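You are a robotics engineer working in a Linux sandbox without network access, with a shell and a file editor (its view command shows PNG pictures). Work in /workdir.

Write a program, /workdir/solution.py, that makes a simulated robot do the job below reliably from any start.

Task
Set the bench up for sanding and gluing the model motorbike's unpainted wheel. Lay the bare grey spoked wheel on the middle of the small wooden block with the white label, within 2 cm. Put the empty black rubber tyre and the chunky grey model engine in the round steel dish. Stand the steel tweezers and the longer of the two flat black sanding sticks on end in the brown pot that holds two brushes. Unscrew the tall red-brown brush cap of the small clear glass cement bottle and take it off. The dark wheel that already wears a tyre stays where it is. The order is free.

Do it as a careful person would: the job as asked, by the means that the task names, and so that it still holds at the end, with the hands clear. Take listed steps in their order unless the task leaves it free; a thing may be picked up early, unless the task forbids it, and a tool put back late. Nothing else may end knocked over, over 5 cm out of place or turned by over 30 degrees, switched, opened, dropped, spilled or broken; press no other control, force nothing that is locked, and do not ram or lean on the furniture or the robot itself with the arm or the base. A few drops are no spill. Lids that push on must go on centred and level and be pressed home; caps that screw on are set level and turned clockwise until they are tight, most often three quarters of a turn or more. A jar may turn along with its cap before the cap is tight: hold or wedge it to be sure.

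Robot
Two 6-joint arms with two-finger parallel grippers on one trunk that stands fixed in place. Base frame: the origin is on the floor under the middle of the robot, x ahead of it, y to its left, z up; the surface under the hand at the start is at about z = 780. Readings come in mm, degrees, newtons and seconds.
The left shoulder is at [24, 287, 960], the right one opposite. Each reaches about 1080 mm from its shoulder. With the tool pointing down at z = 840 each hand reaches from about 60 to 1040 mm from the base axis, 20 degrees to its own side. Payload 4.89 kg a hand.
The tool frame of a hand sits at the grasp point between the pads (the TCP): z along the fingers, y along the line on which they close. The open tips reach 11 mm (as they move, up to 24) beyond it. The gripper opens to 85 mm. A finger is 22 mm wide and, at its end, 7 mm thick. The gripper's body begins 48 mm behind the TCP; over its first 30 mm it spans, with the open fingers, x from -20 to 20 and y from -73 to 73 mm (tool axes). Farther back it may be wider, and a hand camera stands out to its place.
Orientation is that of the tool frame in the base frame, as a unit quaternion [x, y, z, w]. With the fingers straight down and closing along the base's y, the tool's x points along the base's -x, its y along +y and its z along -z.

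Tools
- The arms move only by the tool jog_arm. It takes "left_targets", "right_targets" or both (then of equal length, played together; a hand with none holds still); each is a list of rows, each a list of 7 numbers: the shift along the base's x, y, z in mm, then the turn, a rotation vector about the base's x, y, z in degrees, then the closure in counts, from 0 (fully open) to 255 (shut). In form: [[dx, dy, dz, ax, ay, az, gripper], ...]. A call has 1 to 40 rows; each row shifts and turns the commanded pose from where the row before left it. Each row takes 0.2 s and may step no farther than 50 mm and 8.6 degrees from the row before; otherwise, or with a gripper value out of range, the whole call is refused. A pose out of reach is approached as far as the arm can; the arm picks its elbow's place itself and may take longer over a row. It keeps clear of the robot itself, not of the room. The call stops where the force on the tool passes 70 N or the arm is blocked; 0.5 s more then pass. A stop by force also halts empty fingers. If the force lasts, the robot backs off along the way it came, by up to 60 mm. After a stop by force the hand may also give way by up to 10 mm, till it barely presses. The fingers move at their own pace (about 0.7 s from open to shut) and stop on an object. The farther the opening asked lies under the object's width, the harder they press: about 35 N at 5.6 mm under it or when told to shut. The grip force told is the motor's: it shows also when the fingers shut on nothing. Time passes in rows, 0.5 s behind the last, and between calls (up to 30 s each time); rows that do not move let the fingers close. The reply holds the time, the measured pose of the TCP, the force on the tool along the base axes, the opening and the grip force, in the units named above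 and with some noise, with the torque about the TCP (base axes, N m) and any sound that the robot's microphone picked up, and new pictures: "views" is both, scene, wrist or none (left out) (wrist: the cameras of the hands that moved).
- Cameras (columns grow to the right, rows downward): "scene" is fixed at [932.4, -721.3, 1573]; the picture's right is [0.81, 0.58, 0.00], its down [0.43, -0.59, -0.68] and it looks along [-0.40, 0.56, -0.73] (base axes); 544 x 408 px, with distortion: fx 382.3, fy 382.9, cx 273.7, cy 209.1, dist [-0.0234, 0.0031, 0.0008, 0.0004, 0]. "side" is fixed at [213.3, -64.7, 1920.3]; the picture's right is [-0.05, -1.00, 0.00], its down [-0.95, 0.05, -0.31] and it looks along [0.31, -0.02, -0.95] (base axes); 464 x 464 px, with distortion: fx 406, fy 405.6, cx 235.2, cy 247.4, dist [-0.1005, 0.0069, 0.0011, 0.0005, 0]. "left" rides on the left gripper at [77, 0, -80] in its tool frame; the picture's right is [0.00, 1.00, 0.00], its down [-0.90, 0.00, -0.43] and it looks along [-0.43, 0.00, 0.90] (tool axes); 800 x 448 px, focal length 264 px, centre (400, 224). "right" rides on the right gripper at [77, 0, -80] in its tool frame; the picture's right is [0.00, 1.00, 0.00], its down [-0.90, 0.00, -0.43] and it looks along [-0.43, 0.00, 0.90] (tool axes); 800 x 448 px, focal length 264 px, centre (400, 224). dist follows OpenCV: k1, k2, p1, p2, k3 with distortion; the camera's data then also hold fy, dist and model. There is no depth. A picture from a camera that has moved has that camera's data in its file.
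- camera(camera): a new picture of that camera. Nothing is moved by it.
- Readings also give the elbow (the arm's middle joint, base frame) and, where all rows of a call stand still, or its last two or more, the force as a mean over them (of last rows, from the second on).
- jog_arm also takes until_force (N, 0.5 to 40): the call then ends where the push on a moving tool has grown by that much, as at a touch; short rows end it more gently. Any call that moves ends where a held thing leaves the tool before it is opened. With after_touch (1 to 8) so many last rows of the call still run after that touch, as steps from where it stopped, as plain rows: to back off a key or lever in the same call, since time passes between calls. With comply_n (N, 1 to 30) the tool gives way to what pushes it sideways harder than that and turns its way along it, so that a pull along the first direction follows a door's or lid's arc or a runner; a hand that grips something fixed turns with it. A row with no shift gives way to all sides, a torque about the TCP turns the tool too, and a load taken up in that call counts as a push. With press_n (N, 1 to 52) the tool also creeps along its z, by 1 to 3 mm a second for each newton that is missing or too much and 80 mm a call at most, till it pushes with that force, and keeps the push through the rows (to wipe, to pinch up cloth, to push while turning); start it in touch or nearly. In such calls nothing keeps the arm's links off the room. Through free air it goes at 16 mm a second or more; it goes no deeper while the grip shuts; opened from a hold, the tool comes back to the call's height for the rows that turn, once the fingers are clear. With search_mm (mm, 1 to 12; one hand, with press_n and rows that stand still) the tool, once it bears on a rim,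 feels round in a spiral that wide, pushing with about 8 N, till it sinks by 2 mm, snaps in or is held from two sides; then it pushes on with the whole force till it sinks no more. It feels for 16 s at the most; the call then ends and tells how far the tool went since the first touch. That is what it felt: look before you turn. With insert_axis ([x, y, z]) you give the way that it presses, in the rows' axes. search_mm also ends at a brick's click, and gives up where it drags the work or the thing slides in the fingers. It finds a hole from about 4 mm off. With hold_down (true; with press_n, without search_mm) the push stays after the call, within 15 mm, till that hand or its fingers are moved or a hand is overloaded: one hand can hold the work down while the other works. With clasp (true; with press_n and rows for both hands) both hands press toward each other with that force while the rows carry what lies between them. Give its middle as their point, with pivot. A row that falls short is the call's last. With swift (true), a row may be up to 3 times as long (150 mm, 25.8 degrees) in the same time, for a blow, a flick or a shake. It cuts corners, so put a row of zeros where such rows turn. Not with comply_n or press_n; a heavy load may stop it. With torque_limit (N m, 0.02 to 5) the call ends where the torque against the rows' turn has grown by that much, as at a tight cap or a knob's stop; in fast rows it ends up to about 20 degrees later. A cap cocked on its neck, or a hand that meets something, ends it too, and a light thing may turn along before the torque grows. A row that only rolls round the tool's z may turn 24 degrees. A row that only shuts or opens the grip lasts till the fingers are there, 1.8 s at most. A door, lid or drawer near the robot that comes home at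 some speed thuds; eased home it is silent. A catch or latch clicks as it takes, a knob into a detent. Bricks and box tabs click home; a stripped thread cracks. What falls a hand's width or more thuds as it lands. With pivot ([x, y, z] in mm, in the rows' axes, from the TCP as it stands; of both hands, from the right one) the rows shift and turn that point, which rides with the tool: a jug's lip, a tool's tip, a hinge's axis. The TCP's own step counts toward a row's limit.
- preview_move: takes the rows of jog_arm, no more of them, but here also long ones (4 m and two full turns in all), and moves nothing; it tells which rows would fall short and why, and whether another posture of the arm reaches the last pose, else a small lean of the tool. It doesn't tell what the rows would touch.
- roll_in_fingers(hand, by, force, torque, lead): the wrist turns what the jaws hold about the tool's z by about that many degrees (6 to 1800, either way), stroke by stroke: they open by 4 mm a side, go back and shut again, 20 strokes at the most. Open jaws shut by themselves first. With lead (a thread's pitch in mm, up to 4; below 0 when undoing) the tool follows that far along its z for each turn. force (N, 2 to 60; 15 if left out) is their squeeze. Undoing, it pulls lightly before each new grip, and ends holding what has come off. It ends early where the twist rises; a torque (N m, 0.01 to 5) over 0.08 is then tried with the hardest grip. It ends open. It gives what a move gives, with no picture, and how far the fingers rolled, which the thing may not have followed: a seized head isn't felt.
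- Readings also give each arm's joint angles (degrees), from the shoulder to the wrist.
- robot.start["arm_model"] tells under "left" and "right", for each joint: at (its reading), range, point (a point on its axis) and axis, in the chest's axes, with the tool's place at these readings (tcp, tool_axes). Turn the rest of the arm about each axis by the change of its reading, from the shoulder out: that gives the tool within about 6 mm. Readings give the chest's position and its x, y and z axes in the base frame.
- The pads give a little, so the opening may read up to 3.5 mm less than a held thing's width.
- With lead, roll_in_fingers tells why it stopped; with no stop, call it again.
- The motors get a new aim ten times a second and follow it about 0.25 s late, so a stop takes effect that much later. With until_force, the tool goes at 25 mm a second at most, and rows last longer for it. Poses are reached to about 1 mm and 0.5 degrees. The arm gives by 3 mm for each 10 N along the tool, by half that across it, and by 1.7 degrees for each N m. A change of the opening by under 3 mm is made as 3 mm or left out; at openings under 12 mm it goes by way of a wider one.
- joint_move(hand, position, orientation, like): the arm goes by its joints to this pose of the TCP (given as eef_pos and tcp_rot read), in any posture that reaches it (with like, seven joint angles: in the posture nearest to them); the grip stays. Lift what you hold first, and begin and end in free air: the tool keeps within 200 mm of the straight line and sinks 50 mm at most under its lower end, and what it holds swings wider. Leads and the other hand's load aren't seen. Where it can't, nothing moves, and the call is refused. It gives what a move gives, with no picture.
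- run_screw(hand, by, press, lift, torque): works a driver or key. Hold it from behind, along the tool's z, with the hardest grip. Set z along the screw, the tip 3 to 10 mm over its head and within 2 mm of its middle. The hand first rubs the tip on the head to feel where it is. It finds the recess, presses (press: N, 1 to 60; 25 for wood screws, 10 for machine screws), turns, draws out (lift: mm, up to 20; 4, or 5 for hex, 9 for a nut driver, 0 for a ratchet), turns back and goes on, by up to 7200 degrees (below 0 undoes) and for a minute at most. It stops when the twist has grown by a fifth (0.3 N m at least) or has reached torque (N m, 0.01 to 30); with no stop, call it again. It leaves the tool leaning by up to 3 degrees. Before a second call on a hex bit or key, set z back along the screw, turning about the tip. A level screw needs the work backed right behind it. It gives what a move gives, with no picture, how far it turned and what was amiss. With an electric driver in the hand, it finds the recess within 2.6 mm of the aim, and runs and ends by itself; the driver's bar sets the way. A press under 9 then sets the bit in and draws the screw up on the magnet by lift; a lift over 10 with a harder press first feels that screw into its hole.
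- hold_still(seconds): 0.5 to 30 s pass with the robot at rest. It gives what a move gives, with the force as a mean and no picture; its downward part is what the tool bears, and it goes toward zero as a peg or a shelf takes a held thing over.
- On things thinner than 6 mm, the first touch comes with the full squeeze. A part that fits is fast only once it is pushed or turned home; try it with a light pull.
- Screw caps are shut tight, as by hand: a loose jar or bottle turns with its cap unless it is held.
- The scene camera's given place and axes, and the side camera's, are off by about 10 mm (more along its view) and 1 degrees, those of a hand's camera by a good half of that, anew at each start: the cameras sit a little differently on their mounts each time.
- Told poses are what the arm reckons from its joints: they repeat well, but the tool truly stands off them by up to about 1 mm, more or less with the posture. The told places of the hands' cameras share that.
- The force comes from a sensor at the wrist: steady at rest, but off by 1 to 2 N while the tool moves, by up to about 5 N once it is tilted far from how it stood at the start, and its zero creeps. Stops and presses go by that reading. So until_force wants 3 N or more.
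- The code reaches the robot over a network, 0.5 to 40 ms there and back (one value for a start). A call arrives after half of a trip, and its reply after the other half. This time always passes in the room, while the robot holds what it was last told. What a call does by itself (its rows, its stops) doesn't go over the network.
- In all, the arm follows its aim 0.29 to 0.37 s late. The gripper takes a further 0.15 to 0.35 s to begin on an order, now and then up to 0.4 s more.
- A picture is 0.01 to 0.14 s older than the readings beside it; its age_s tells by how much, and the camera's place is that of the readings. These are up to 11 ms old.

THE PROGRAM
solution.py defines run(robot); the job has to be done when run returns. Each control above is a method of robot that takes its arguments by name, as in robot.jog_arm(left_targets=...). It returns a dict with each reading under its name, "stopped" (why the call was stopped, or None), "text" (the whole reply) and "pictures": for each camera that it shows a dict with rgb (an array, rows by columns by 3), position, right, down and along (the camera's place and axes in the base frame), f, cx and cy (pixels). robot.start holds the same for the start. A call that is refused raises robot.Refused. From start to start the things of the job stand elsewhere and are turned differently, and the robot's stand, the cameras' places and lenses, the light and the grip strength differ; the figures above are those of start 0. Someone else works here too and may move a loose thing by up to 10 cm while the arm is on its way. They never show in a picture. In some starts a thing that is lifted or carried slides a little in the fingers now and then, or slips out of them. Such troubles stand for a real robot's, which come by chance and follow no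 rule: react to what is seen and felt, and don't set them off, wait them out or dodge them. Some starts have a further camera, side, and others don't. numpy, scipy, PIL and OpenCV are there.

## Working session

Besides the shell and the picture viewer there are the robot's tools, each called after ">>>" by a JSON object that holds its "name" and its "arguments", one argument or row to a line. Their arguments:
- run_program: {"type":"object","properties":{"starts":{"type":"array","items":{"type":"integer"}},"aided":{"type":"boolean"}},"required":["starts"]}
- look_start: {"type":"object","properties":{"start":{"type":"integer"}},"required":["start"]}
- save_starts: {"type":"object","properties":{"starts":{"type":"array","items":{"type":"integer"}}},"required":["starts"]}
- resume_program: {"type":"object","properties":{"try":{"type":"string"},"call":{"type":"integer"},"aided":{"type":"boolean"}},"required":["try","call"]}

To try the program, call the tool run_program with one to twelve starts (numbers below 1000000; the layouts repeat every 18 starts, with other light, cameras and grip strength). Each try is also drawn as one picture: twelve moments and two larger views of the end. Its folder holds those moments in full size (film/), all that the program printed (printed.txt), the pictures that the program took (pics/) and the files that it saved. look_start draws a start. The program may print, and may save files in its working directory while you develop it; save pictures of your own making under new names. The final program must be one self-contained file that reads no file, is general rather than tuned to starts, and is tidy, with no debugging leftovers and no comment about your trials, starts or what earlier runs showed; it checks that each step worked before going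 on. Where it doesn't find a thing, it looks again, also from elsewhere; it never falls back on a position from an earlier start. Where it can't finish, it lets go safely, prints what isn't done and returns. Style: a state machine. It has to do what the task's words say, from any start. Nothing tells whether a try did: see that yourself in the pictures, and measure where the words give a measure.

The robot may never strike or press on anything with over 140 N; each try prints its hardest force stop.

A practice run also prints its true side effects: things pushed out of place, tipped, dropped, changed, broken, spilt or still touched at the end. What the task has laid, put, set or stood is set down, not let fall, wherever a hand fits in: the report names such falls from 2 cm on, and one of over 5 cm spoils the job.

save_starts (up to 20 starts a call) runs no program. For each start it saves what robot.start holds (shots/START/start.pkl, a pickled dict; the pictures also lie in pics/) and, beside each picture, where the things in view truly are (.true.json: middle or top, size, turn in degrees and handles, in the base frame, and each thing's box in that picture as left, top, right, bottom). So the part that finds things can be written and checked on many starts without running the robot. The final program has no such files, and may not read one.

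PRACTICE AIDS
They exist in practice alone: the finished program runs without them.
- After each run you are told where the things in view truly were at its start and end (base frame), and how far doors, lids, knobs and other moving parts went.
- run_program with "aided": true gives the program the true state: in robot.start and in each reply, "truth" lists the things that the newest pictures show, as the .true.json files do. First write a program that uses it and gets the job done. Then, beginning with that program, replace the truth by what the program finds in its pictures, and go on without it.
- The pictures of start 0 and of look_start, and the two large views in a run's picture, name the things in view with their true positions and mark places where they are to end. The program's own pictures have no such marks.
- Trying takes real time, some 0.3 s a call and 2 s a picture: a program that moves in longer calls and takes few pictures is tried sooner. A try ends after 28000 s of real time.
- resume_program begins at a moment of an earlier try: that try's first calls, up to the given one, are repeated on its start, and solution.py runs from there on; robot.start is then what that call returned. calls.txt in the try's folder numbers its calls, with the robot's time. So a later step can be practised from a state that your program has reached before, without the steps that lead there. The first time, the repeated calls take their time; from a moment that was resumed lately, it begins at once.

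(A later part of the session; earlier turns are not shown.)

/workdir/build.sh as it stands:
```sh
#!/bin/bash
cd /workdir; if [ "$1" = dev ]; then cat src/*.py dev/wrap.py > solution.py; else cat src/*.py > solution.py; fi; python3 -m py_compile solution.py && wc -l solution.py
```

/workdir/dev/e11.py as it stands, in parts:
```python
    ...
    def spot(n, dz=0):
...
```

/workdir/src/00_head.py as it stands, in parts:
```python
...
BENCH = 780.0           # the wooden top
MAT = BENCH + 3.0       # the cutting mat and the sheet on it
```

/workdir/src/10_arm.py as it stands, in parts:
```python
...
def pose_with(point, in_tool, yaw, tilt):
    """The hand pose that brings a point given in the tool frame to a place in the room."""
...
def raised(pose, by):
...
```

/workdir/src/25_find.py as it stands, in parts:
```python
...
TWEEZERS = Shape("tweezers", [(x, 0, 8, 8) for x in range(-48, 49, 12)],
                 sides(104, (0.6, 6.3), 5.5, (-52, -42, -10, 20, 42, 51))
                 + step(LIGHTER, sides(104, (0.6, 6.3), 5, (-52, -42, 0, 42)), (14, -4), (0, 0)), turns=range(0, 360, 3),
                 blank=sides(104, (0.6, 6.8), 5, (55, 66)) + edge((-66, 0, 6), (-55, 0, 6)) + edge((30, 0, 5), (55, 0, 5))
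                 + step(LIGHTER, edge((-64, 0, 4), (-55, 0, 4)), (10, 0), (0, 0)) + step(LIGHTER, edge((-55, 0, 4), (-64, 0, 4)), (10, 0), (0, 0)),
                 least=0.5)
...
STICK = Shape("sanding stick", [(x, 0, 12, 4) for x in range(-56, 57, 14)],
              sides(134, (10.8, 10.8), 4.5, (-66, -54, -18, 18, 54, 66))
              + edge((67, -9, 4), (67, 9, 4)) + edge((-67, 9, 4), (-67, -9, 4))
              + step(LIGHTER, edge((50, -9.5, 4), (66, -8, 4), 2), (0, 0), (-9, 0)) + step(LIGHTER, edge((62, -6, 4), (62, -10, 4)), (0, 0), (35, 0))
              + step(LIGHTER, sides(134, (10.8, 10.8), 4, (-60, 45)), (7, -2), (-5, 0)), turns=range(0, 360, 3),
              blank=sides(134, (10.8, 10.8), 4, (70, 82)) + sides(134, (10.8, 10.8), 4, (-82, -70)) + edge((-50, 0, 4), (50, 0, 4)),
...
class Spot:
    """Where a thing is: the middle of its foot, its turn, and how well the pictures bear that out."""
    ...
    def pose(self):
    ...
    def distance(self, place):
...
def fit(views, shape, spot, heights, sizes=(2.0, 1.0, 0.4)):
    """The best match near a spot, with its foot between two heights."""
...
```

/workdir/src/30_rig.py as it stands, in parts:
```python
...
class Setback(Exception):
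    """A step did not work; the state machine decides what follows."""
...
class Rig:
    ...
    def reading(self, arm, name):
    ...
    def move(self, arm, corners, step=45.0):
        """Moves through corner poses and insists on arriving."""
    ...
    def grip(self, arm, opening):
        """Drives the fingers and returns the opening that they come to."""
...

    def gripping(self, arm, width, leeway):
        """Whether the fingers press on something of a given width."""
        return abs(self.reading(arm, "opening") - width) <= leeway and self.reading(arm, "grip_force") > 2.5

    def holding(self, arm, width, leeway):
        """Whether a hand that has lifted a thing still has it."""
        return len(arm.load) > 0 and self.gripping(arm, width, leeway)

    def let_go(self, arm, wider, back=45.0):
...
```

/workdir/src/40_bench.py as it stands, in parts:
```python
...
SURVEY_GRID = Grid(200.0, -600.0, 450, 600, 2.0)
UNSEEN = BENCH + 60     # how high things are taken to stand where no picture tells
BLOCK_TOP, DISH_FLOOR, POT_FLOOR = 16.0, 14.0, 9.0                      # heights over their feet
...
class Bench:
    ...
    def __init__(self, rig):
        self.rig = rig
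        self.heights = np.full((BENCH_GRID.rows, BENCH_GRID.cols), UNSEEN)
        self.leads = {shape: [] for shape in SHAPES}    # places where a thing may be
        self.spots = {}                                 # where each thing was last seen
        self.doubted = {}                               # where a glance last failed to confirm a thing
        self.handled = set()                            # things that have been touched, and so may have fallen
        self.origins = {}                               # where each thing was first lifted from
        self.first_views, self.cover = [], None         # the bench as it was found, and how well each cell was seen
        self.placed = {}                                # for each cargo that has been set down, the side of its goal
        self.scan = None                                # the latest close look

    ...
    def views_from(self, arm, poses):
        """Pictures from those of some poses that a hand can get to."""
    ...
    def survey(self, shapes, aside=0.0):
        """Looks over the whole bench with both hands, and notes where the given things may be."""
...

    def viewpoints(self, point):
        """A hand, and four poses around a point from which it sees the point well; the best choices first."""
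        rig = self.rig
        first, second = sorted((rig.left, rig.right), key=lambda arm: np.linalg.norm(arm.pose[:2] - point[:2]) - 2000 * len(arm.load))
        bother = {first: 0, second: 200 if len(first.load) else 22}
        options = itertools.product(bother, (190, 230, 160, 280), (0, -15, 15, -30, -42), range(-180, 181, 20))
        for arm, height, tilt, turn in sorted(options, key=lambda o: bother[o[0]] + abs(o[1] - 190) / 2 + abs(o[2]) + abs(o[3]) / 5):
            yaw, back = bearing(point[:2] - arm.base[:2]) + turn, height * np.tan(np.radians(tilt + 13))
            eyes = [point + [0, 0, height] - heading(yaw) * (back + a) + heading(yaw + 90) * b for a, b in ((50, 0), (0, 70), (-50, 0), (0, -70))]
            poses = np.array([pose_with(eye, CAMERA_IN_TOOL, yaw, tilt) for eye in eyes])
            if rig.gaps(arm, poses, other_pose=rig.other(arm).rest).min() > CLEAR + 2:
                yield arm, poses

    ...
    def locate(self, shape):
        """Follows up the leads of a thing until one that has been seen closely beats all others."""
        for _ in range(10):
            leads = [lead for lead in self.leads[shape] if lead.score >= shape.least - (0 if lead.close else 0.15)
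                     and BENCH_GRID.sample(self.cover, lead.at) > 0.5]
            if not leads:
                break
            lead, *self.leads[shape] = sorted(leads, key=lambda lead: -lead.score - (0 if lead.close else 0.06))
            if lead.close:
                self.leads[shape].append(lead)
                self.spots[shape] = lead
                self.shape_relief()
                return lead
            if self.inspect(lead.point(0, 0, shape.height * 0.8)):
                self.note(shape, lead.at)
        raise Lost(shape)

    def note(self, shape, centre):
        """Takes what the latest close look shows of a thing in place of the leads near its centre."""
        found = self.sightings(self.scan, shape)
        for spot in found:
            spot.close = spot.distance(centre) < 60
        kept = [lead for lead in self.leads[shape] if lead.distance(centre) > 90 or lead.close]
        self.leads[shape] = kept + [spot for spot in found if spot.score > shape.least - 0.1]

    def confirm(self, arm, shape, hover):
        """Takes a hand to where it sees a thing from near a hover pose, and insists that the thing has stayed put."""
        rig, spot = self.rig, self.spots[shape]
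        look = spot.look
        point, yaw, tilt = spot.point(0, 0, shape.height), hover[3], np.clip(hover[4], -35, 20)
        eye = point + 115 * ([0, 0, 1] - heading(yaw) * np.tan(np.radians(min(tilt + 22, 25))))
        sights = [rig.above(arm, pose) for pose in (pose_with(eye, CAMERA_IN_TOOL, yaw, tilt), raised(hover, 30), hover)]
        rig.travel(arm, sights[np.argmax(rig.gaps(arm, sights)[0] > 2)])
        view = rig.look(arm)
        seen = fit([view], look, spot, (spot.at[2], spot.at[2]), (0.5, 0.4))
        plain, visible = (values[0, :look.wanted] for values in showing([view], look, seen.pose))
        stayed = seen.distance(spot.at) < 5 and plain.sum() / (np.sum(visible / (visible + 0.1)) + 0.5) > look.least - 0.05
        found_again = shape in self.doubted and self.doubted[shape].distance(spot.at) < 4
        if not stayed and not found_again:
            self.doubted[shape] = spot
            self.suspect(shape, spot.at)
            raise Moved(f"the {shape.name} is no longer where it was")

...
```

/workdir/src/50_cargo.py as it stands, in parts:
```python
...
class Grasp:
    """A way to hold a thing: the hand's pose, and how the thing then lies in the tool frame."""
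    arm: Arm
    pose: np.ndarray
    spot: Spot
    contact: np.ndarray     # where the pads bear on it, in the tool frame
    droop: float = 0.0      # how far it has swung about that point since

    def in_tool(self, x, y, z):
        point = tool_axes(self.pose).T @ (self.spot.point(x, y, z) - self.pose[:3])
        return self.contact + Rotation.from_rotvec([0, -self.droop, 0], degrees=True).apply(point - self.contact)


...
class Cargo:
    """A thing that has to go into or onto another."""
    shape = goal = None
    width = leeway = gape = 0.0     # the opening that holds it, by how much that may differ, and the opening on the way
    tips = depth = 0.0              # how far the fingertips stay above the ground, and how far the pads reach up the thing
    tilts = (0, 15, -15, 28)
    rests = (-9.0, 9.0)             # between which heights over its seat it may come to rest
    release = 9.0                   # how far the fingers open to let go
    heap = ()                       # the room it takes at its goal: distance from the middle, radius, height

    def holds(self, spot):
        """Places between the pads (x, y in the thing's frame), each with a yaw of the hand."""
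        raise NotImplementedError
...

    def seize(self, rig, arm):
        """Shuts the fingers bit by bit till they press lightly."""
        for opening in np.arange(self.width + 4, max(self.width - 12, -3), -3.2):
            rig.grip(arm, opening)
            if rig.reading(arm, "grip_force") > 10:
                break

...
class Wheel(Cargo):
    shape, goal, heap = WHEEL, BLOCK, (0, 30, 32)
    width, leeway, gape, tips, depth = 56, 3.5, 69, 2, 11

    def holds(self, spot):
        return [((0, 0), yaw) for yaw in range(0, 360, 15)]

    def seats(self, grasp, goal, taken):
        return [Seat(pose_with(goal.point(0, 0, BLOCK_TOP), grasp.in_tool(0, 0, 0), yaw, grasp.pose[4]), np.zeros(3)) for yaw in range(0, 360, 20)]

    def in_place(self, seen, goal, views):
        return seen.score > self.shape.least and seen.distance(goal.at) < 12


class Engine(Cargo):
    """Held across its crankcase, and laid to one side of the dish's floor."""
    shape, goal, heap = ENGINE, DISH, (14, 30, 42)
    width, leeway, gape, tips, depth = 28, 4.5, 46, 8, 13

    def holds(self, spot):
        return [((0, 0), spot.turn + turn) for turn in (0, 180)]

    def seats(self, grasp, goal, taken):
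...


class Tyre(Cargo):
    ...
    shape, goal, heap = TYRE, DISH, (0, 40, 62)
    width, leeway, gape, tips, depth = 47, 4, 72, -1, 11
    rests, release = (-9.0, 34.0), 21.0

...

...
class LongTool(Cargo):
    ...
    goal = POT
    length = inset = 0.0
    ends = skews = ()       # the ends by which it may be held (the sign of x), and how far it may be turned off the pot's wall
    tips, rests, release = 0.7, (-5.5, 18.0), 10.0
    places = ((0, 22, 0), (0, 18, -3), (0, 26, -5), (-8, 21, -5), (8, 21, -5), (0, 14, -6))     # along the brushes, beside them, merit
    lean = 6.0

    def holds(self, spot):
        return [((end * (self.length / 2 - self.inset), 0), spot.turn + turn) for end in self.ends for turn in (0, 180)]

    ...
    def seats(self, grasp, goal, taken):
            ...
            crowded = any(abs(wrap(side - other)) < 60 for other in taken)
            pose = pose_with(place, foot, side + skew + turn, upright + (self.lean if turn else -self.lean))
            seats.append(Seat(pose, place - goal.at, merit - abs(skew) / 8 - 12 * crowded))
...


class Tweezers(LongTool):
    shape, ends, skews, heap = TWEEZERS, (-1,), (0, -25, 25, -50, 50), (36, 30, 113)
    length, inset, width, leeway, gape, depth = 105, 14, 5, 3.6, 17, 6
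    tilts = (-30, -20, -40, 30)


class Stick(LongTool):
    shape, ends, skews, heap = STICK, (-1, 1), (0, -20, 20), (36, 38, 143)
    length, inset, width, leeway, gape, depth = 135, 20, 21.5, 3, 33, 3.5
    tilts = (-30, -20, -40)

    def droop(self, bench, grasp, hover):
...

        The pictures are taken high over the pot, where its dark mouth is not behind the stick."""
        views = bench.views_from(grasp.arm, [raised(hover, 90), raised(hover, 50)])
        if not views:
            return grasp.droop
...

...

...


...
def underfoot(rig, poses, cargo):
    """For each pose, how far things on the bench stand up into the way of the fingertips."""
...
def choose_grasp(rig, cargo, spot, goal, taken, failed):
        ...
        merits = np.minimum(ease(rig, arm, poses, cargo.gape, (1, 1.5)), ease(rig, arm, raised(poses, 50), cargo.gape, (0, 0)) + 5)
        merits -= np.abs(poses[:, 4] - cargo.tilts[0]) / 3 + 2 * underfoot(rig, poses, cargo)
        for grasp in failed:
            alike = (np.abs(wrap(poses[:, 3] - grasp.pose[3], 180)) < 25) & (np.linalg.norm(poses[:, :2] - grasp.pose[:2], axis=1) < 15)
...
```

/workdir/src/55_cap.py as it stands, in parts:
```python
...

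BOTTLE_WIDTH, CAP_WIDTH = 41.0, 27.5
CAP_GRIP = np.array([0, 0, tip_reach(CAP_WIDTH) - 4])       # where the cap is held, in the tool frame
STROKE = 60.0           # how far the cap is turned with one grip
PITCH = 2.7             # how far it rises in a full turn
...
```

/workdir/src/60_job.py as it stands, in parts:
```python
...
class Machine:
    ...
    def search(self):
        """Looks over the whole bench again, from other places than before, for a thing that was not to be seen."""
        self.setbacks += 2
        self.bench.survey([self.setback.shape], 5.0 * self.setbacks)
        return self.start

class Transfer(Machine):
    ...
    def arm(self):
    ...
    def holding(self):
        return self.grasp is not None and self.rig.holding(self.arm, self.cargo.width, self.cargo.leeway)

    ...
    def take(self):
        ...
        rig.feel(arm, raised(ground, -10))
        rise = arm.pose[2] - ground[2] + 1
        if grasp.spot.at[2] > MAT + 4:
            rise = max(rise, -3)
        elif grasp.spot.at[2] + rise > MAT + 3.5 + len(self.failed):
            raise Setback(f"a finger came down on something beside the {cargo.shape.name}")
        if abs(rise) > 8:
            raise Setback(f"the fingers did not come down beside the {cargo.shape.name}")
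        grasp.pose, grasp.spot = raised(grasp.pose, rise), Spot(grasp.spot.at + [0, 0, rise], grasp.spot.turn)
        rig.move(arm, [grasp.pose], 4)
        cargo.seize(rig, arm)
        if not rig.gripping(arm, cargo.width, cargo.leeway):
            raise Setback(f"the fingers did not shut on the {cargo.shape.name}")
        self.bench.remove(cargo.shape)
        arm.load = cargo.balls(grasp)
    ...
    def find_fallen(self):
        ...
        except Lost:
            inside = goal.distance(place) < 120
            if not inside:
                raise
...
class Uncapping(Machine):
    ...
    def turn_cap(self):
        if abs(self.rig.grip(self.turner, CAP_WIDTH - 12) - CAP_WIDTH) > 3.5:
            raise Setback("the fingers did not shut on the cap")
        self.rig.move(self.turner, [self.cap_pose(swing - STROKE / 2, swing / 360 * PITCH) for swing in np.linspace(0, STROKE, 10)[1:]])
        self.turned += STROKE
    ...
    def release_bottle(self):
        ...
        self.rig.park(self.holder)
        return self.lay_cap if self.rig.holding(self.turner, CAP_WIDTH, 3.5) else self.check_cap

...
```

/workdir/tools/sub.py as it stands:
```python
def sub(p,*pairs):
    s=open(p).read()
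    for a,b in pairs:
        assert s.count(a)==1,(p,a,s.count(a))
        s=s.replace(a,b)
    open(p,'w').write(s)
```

```bash
cd /workdir && rm -rf old/src_ctx6 && cp -r src old/src_ctx6 && python3 - <<'E'
import sys; sys.path.insert(0,'tools')
from sub import sub
sub('src/30_rig.py',
('''    def gripping(self, arm, width, leeway):
        """Whether the fingers press on something of a given width."""
        return abs(self.reading(arm, "opening") - width) <= leeway and self.reading(arm, "grip_force") > 2.5

    def holding(self, arm, width, leeway):
        """Whether a hand that has lifted a thing still has it."""
        return len(arm.load) > 0 and self.gripping(arm, width, leeway)
''','''    def gripping(self, arm, widths):
        """Whether the fingers press on something between two widths."""
        return widths[0] <= self.reading(arm, "opening") <= widths[1] and self.reading(arm, "grip_force") > 2.5

    def holding(self, arm, widths):
        """Whether a hand that has lifted a thing still has it."""
        return len(arm.load) > 0 and self.gripping(arm, widths)
'''))
sub('src/50_cargo.py',
('''    droop: float = 0.0      # how far it has swung about that point since
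''','''    droop: float = 0.0      # how far it has swung about that point since
    rolled: bool = False    # whether it has come to lie between the pads by its thin side
'''),
('''    width = leeway = gape = 0.0     # the opening that holds it, by how much that may differ, and the opening on the way
''','''    width = gape = 0.0              # the opening that holds it, and the opening on the way to it
    widths = ()                     # between which openings it counts as held
'''),
('''    def seize(self, rig, arm):
        """Shuts the fingers bit by bit till they press lightly."""
        for opening in np.arange(self.width + 4, max(self.width - 12, -3), -3.2):
''','''    def drawback(self, grasp):
        """How much a grasp is worse than the best kind."""
        return abs(grasp.pose[4] - self.tilts[0]) / 3

    def seize(self, rig, arm):
        """Shuts the fingers bit by bit till they press lightly."""
        for opening in np.arange(self.width + 4, max(self.widths[0] - 7, -3), -3.2):
'''),
('width, leeway, gape, tips, depth = 56, 3.5, 69, 2, 11','width, widths, gape, tips, depth = 56, (52.5, 59.5), 69, 3, 11'),
('width, leeway, gape, tips, depth = 28, 4.5, 46, 8, 13','width, widths, gape, tips, depth = 28, (23.5, 32.5), 46, 9, 13'),
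('width, leeway, gape, tips, depth = 47, 4, 72, -1, 11','width, widths, gape, tips, depth = 47, (43, 51), 72, 0, 11'),
('''    ends = skews = ()       # the ends by which it may be held (the sign of x), and how far it may be turned off the pot's wall
    tips, rests, release = 0.7, (-5.5, 18.0), 10.0
''','''    skews = ()              # how far it may be turned off the pot's wall
    tips, rests, release = 0.4, (-5.5, 18.0), 10.0
'''),
('for end in self.ends for turn','for end in (-1, 1) for turn'),
('pose = pose_with(place, foot, side + skew + turn, upright','pose = pose_with(place, foot, side + skew + turn + 90 * grasp.rolled, upright'),
('''    shape, ends, skews, heap = TWEEZERS, (-1,), (0, -25, 25, -50, 50), (36, 30, 113)
    length, inset, width, leeway, gape, depth = 105, 14, 5, 3.6, 17, 6
    tilts = (-30, -20, -40, 30)
''','''    shape, skews, heap = TWEEZERS, (0, -25, 25, -50, 50), (36, 30, 113)
    length, inset, width, widths, gape, depth = 105, 14, 5, (1.2, 9), 18, 6
    tilts = (-30, -20, -40, 30)

    def drawback(self, grasp):
        """The joined end gives the firmer hold."""
        by_tips = np.linalg.norm(grasp.in_tool(self.length / 2, 0, 0)) < self.length / 2
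        return super().drawback(grasp) + 15 * by_tips
'''),
('''    shape, ends, skews, heap = STICK, (-1, 1), (0, -20, 20), (36, 38, 143)
    length, inset, width, leeway, gape, depth = 135, 20, 21.5, 3, 33, 3.5
''','''    shape, skews, heap = STICK, (0, -20, 20), (36, 38, 143)
    length, inset, width, widths, gape, depth = 135, 20, 21.5, (1.2, 24.5), 33, 3.5
'''),
('''        views = bench.views_from(grasp.arm, [raised(hover, 90), raised(hover, 50)])
''','''        views = [] if grasp.rolled else bench.views_from(grasp.arm, [raised(hover, 90), raised(hover, 50)])
'''),
('''        merits -= np.abs(poses[:, 4] - cargo.tilts[0]) / 3 + 2 * underfoot(rig, poses, cargo)
''','''        merits -= [cargo.drawback(grasp) for grasp in grasps] + 2 * underfoot(rig, poses, cargo)
'''))
sub('src/55_cap.py',
('''BOTTLE_WIDTH, CAP_WIDTH = 41.0, 27.5
''','''BOTTLE_WIDTH, CAP_WIDTH = 41.0, 27.5
CAP_WIDTHS = (CAP_WIDTH - 3.5, CAP_WIDTH + 3.5)
'''))
s=open('src/60_job.py').read()
s=s.replace('self.rig.holding(self.turner, CAP_WIDTH, 3.5)','self.rig.holding(self.turner, CAP_WIDTHS)')
open('src/60_job.py','w').write(s)
sub('src/60_job.py',
('self.rig.holding(self.arm, self.cargo.width, self.cargo.leeway)','self.rig.holding(self.arm, self.cargo.widths)'),
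('''        rise = arm.pose[2] - ground[2] + 1
        if grasp.spot.at[2] > MAT + 4:
            rise = max(rise, -3)
        elif grasp.spot.at[2] + rise > MAT + 3.5 + len(self.failed):''','''        rise = arm.pose[2] - ground[2]
        if grasp.spot.at[2] > MAT + 4:
            rise = max(rise, -4)
        elif grasp.spot.at[2] + rise > MAT + 2.5 + len(self.failed):'''),
('''        if abs(rise) > 8:
''','''        if abs(rise) > 9:
'''),
('''        grasp.pose, grasp.spot = raised(grasp.pose, rise), Spot(grasp.spot.at + [0, 0, rise], grasp.spot.turn)
        rig.move(arm, [grasp.pose], 4)
        cargo.seize(rig, arm)
        if not rig.gripping(arm, cargo.width, cargo.leeway):
            raise Setback(f"the fingers did not shut on the {cargo.shape.name}")
''','''        grasp.pose = raised(grasp.pose, rise - 0.5 * min(len(self.failed), 2))
        grasp.spot = Spot(grasp.spot.at + [0, 0, rise], grasp.spot.turn)
        rig.move(arm, [grasp.pose], 4)
        cargo.seize(rig, arm)
        if not rig.gripping(arm, cargo.widths):
            raise Setback(f"the fingers did not shut on the {cargo.shape.name}")
        grasp.rolled = rig.reading(arm, "opening") < cargo.width - 9
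'''),
('''        if abs(self.rig.grip(self.turner, CAP_WIDTH - 12) - CAP_WIDTH) > 3.5:
            raise''','''        self.rig.grip(self.turner, CAP_WIDTH - 12)
        if not self.rig.gripping(self.turner, CAP_WIDTHS):
            raise'''),
('''            inside = goal.distance(place) < 120
''','''            inside = goal.distance(place) < (45 if bench.glimpsed(cargo.shape) else 120)
'''),
('''        self.setbacks += 2
        self.bench.survey([self.setback.shape], 5.0 * self.setbacks)
''','''        self.setbacks += 2
        self.bench.search(self.setback.shape, 5.0 * self.setbacks)
'''))
sub('src/40_bench.py',
('''UNSEEN = BENCH + 60 ''','''FAINT = 0.12            # how much less than its least score a thing may have that lies askew or on clutter
UNSEEN = BENCH + 60 '''),
('''        self.origins = {} ''','''        self.faint = set()                              # fallen things that have not been plain to see
        self.origins = {} '''),
('''    def viewpoints(self, point):''','''    def search(self, shape, aside):
        """Surveys the bench anew for a lost thing. If it has fallen, a faint sighting will do from now on."""
        glimpses = self.glimpsed(shape)
        self.survey([shape], aside)
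        self.leads[shape] += [replace(spot, close=False) for spot in glimpses]
        self.faint |= {shape} & self.origins.keys()

    def glimpsed(self, shape):
        """The places where a close look has shown something faintly like a thing."""
        return [lead for lead in self.leads[shape] if lead.close and lead.score >= shape.least - FAINT]

    def least(self, shape):
        return shape.least - FAINT * (shape in self.faint)

    def viewpoints(self, point):'''),
('''if lead.score >= shape.least - (0 if lead.close else 0.15)
''','''if lead.score >= (self.least(shape) if lead.close else shape.least - 0.15)
'''),
('''if spot.score > shape.least - 0.1]''','''if spot.score >= shape.least - FAINT]'''),
('''        seen = fit([view], look, spot, (spot.at[2], spot.at[2]), (0.5, 0.4))
''','''        seen = fit([view], look, spot, spot.at[2] + np.array([-1.5, 1.5]), (0.5, 0.4))
'''))
E
./build.sh dev; grep -n "leeway\|\.ends" src/*.py dev/*.py | head -20
```

```text
1984 solution.py
src/25_find.py:297:    def find(self, shape, foot, leeway, count):
src/25_find.py:299:        views, heights = self.views, (foot - leeway, foot + leeway)
```

```bash
cd /workdir && timeout 550 python3 dev/t_plan2.py 1 0 2>&1 | tail -30
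```

```text
0 l t0 22/32 | r t0 20/11 | l t0 34/2 | l t-30 39/29 o22 | r t-30 21/-0 o22 | hold l 110/60 -3 17 | [-93. -22.] 12s
1 l t0 23/32 | l t0 28/11 | l t0 27/2 | l t-30 26/29 o22 | r t-30 19/1 o22 | hold r -60/-60 1 28 | [-43.  75.] 11s
2 l t0 31/32 | r t0 22/11 | l t0 17/2 | l t-20 16/10 o22 | l t-30 18/30 o22 | hold l 110/70 -3 23 | [-85.  -5.] 11s
3 l t0 30/22 | l t0 48/11 | l t0 47/2 | l t-40 41/13 o22 | r t-30 21/1 o22 | hold r -70/-70 1 23 | [-53.  65.]D 11s
4 l t0 5/32 | l t0 35/11 | l t0 35/2 | l t-30 31/16 o22 | l t-30 30/11 o22 | hold r -70/-70 1 19 | [-63.  45.] 11s
5 l t0 28/32 | r t0 48/11 | l t0 37/2 | l t-30 16/29 o22 | l t-40 16/6D o22 | hold r -70/-70 1 21 | [-68.  57.] 11s
6 l t0 23/32 | l t0 47/11 | l t0 48/2 | r t-30 21/29 o22 | r t-30 19/30 o22 | hold r -70/-70 1 23 | [-53.  65.]D 11s
7 l t0 13/32 | l t0 21/11 | l t0 33/2 | r t-30 17/29 o22 | r t-40 6/3 o22 | hold r -60/-60 1 28 | [-43.  75.] 11s
8 l t0 49/32 | r t0 40/11 | l t0 27/2 | l t-30 21/1 o22 | r t-40 5/26 o22 | hold l 115/65 -3 7 | [-93. -12.] 13s
9 l t0 20/32 | l t0 34/11 | l t0 34/2 | l t-30 23/1 o22 | l t-30 24/11 o22 | hold r -70/-70 1 19 | [-63.  45.] 11s
10 r t0 18/32 | l t0 50/11 | l t0 50/2 | l t-30 16/29 o22 | r t-30 21/3 o22 | hold r -70/-70 1 23 | [-53.  65.]D 11s
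11 l t0 15/32 | r t0 32/11 | l t0 23/2 | l t-30 27/2 o22 | l t-30 12/20D o22 | hold r -60/-60 1 26 | [-33.  85.] 10s
12 l t0 19/32 | l t0 31/11 | l t0 32/2 | l t-30 21/29 o22 | l t-40 19/6 o22 | hold r -110/-70 -3 22 | [-75.  21.]D 12s
13 l t0 39/32 | l t0 34/11 | l t0 33/2 | l t-30 18/29 o22 | l t-40 18/8 o22 | hold r -105/-55 -3 21 | [-44.  89.]D 12s
14 l t0 11/32 | r t0 30/11 | l t0 50/2 | l t-30 12/23 o22 | r t-30 17/11 o22 | hold r -65/-65 1 23 | [-33.  85.] 11s
15 l t0 11/32 | r t0 50/11 | l t0 44/2 | l t-30 12/29 o22 | r t-30 13/2 o22 | hold l 100/80 -3 21 | [-65.  85.] 10s
16 l t0 16/28 | l t0 26/11 | l t0 27/2 | l t-30 8/3 o22 | l t-30 23/30 o22 | hold r -60/-60 1 24 | [-33.  85.] 10s
17 l t0 21/32 | r t0 25/11 | l t0 39/2 | l t-30 20/29 o22 | r t-30 21/2 o22 | hold l 100/80 -3 23 | [-65.  85.] 10s
```

```bash
cd /workdir && sed -i "s/^ONLY = .*/ONLY = []/; s/^SCATTER = .*/SCATTER = {}/" dev/wrap.py && ./build.sh dev && tail -8 dev/wrap.py
```

```text
1984 solution.py
    pickle.dump(P.views, open('log.pkl', 'wb'))
    import resource; print(f"end calls {P.n} t {P.t:.0f} real {time.time() - t0:.0f} rss {resource.getrusage(0).ru_maxrss // 1024}")
ONLY = []
DROPS = {}
SCATTER = {}
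MOVES = {}
RNG = np.random.default_rng()
STATES = 'start search approach take carry find_fallen set_down check_place hold_bottle reach_cap turn_cap lift_cap release_bottle lay_cap recover finish review give_up put_back check_cap'.split()
```

>>> {"name": "run_program", "arguments": {
  "starts": [124,125,126]
}}

```text
start 124: the program ran to its end; ended at 612 s after 464 calls; force stops 0; side effects: none; picture: runs/029_start124/film.png
truly, at the start (base frame, mm): grey spoked wheel middle [632.0, 57.0, 791.0], turned 113.0 degrees; wooden display base middle [389.0, 463.0, 789.0], turned -171.0 degrees; black rubber tyre middle [737.0, 272.0, 790.0]; dish top [384.0, 179.0, 794.0], turned 88.0 degrees; grey model engine middle [642.0, 134.0, 796.0], turned -177.0 degrees; steel tweezers middle [661.0, 177.0, 788.0], turned 1.0 degrees; brush pot middle [227.0, -139.0, 822.0], turned 136.0 degrees; broad sanding stick middle [752.0, -150.0, 785.0], turned -154.0 degrees; glass cement bottle middle [779.0, -38.0, 806.0], turned -94.0 degrees; lamp head middle [690.0, 568.0, 1173.0], turned to 0.0 degrees (shut -25.0, open 45.0); timer dial middle [525.0, -235.0, 828.0], turned to 0.0 degrees (shut 0.0, open 355.0); narrow sprue middle [648.0, 357.0, 787.0], turned -90.0 degrees; right mouse button middle [606.0, -135.0, 810.0], turned to -0.0 degrees (shut 0.0, open 2.0); left mouse button middle [603.0, -100.0, 810.0], turned to -0.0 degrees (shut 0.0, open 2.0); kitchen timer middle [525.0, -235.0, 797.0], turned -90.0 degrees; black computer mouse middle [580.0, -119.0, 801.0], turned -87.0 degrees
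truly, at the end (base frame, mm): grey spoked wheel middle [390.0, 463.0, 803.0], turned 143.0 degrees; wooden display base middle [389.0, 463.0, 789.0], turned -171.0 degrees; black rubber tyre middle [376.0, 168.0, 813.0]; dish top [384.0, 179.0, 794.0], turned 88.0 degrees; grey model engine middle [393.0, 193.0, 807.0], turned 152.0 degrees; steel tweezers middle [246.0, -115.0, 840.0], turned -156.0 degrees; brush pot middle [227.0, -139.0, 822.0], turned 136.0 degrees; broad sanding stick middle [204.0, -155.0, 855.0], turned -159.0 degrees; glass cement bottle middle [779.0, -38.0, 806.0], turned -94.0 degrees; wooden stirrer middle [507.0, 705.0, 781.0], turned -88.0 degrees; yellow paint brush middle [542.0, 690.0, 782.0], turned -96.0 degrees; blue paint brush middle [581.0, 715.0, 783.0], turned -85.0 degrees; lamp head middle [690.0, 568.0, 1173.0], turned to 0.0 degrees (shut -25.0, open 45.0); red paint brush middle [616.0, 705.0, 782.0], turned -92.0 degrees; magnifying glass middle [600.0, -600.0, 789.0], turned -20.0 degrees; pencil middle [550.0, -475.0, 784.0], turned -2.0 degrees
truly, parts that move: lamp head turns from -25 (shut) to 45 (open) degrees: 0 at the start, 0 to 0 on the way, 0 at the end; timer dial turns from 0 (shut) to 355 (open) degrees: 0 at the start, 0 to 0 on the way, 0 at the end; right mouse button turns from 0 (shut) to 2 (open) degrees: -0 at the start, -0 to -0 on the way, -0 at the end; left mouse button turns from 0 (shut) to 2 (open) degrees: -0 at the start, -0 to -0 on the way, -0 at the end; tweezer leg turns from 0 (shut) to 6 (open) degrees: -0 at the start, -0 to 2.7 on the way, -0 at the end; scroll wheel turns from 0 (shut) to 360 (open) degrees: 0 at the start, 0 to 0 on the way, 0 at the end; nipper handle turns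 from 0 (shut) to 18 (open) degrees: -0 at the start, -0 to -0 on the way, -0 at the end
The job is done.
end calls 464 t 612 real 1235 rss 593

start 125: the program ran to its end; ended at 607 s after 459 calls; force stops 0; side effects: none; picture: runs/029_start125/film.png
truly, at the start (base frame, mm): grey spoked wheel middle [830.0, 26.0, 791.0], turned -75.0 degrees; wooden display base middle [422.0, 357.0, 789.0], turned 53.0 degrees; black rubber tyre middle [837.0, 172.0, 790.0]; dish top [386.0, -196.0, 794.0], turned -51.0 degrees; grey model engine middle [706.0, 93.0, 796.0], turned -156.0 degrees; steel tweezers middle [706.0, -72.0, 788.0], turned 76.0 degrees; brush pot middle [376.0, -441.0, 822.0], turned 165.0 degrees; broad sanding stick middle [852.0, -250.0, 785.0], turned -154.0 degrees; glass cement bottle middle [879.0, -138.0, 806.0], turned -94.0 degrees; lamp head middle [790.0, 468.0, 1173.0], turned to 0.0 degrees (shut -25.0, open 45.0); timer dial middle [625.0, -335.0, 828.0], turned to 0.0 degrees (shut 0.0, open 355.0); steel parts dish middle [386.0, -196.0, 801.0], turned -51.0 degrees; left mouse button middle [703.0, -200.0, 810.0], turned to -0.0 degrees (shut 0.0, open 2.0); right mouse button middle [706.0, -235.0, 810.0], turned to -0.0 degrees (shut 0.0, open 2.0); kitchen timer middle [625.0, -335.0, 797.0], turned -90.0 degrees; black computer mouse middle [680.0, -219.0, 801.0], turned -87.0 degrees
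truly, at the end (base frame, mm): grey spoked wheel middle [423.0, 356.0, 803.0], turned -65.0 degrees; wooden display base middle [422.0, 357.0, 789.0], turned 53.0 degrees; black rubber tyre middle [382.0, -188.0, 813.0]; dish top [386.0, -196.0, 794.0], turned -51.0 degrees; grey model engine middle [395.0, -215.0, 807.0], turned -153.0 degrees; steel tweezers middle [385.0, -412.0, 840.0], turned -110.0 degrees; brush pot middle [377.0, -440.0, 822.0], turned 167.0 degrees; broad sanding stick middle [369.0, -467.0, 855.0], turned -125.0 degrees; glass cement bottle middle [879.0, -138.0, 806.0], turned -94.0 degrees; green paint brush middle [359.0, -444.0, 847.0], turned -99.0 degrees; white paint brush middle [363.0, -427.0, 847.0], turned -109.0 degrees; tweezer leg middle [391.0, -414.0, 848.0], turned to -0.0 degrees (shut 0.0, open 6.0); wooden stirrer middle [607.0, 605.0, 781.0], turned -88.0 degrees; yellow paint brush middle [642.0, 590.0, 782.0], turned -96.0 degrees; pencil middle [650.0, -575.0, 784.0], turned -2.0 degrees
truly, parts that move: lamp head turns from -25 (shut) to 45 (open) degrees: 0 at the start, 0 to 0 on the way, 0 at the end; timer dial turns from 0 (shut) to 355 (open) degrees: 0 at the start, 0 to 0 on the way, 0 at the end; left mouse button turns from 0 (shut) to 2 (open) degrees: -0 at the start, -0 to -0 on the way, -0 at the end; right mouse button turns from 0 (shut) to 2 (open) degrees: -0 at the start, -0 to -0 on the way, -0 at the end; tweezer leg turns from 0 (shut) to 6 (open) degrees: -0 at the start, -0 to 1.7 on the way, -0 at the end; scroll wheel turns from 0 (shut) to 360 (open) degrees: 0 at the start, 0 to 0 on the way, 0 at the end; nipper handle turns from 0 (shut) to 18 (open) degrees: -0 at the start, -0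 to -0 on the way, -0 at the end; turntable switch turns from 0 (shut) to 24 (open) degrees: -0 at the start, -0 to -0 on the way, -0 at the end
lay_cap: there is no clear way for the right hand
The job is done.
end calls 459 t 607 real 1181 rss 586

start 126: the program ran to its end; ended at 1168 s after 919 calls; force stops 0; side effects: bracket tipped; instructions was pushed out of place; picture: runs/029_start126/film.png
truly, at the start (base frame, mm): grey spoked wheel middle [750.0, 96.0, 791.0], turned -97.0 degrees; wooden display base middle [403.0, 269.0, 789.0], turned 118.0 degrees; black rubber tyre middle [887.0, 172.0, 790.0]; dish top [504.0, 10.0, 794.0], turned -150.0 degrees; grey model engine middle [880.0, -68.0, 796.0], turned 93.0 degrees; steel tweezers middle [646.0, 59.0, 785.0], turned 85.0 degrees; brush pot middle [369.0, -353.0, 822.0], turned 3.0 degrees; broad sanding stick middle [902.0, -250.0, 785.0], turned -154.0 degrees; glass cement bottle middle [929.0, -138.0, 806.0], turned -94.0 degrees; steel parts dish middle [504.0, 10.0, 801.0], turned -150.0 degrees; tweezer leg middle [652.0, 51.0, 785.0], turned to -0.0 degrees (shut 0.0, open 6.0); green paint brush middle [385.0, -341.0, 848.0], turned 94.0 degrees; white paint brush middle [386.0, -363.0, 848.0], turned 93.0 degrees; timer dial middle [675.0, -335.0, 828.0], turned to 0.0 degrees (shut 0.0, open 355.0); instruction sheet middle [757.0, 25.0, 783.0], its own corners [[602.0, 118.0, 780.0], [617.0, -89.0, 780.0], [911.0, -68.0, 783.0], [896.0, 139.0, 784.0]], 100% lying open; narrow sprue middle [798.0, 257.0, 787.0], turned -90.0 degrees
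truly, at the end (base frame, mm): grey spoked wheel middle [403.0, 269.0, 803.0], turned -86.0 degrees; wooden display base middle [403.0, 269.0, 789.0], turned 118.0 degrees; black rubber tyre middle [511.0, 1.0, 815.0]; dish top [504.0, 10.0, 794.0], turned -150.0 degrees; grey model engine middle [494.0, 15.0, 807.0], turned 56.0 degrees; steel tweezers middle [361.0, -326.0, 840.0], turned -86.0 degrees; brush pot middle [369.0, -355.0, 822.0], turned 1.0 degrees; broad sanding stick middle [367.0, -383.0, 855.0], turned -78.0 degrees; glass cement bottle middle [930.0, -138.0, 806.0], turned -94.0 degrees; white paint brush middle [385.0, -368.0, 848.0], turned 88.0 degrees; green paint brush middle [385.0, -356.0, 846.0], turned 91.0 degrees; tweezer leg middle [367.0, -325.0, 848.0], turned to -0.0 degrees (shut 0.0, open 6.0); wooden stirrer middle [657.0, 605.0, 781.0], turned -88.0 degrees
truly, parts that move: tweezer leg turns from 0 (shut) to 6 (open) degrees: -0 at the start, -0 to 5.2 on the way, -0 at the end; timer dial turns from 0 (shut) to 355 (open) degrees: 0 at the start, 0 to 0 on the way, 0 at the end; lamp head turns from -25 (shut) to 45 (open) degrees: 0 at the start, 0 to 0 on the way, 0 at the end; left mouse button turns from 0 (shut) to 2 (open) degrees: -0 at the start, -0 to -0 on the way, -0 at the end; right mouse button turns from 0 (shut) to 2 (open) degrees: -0 at the start, -0 to -0 on the way, -0 at the end; scroll wheel turns from 0 (shut) to 360 (open) degrees: 0 at the start, 0 to 0 on the way, 0 at the end; nipper handle turns from 0 (shut) to 18 (open) degrees: -0 at the start, -0 to -0 on the way, -0 at the end; turntable switch turns from 0 (shut) to 24 (open) degrees: -0 at the start, -0 to -0 on the way, -0 at the end
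      ! call 269: stopped in row 1 (left hand): the held thing left the tool; the commanded pose is now the measured one
      ! call 273: stopped in row 7 (left hand): the held thing left the tool; the commanded pose is now the measured one
      ! call 273: ['heard: thud']
carry: the left hand was stopped: stopped in row 7 (left hand): the held thing left the tool; the commanded pose is now the measured one
      ! call 300: stopped in row 3 (right hand): the held thing left the tool; the commanded pose is now the measured one
new: the right hand was stopped: stopped in row 3 (right hand): the held thing left the tool; the commanded pose is now the measured one
carry: the brush pot is no longer where it was
carry: the brush pot is not to be seen
The job is done.
end calls 919 t 1168 real 2307 rss 897
```

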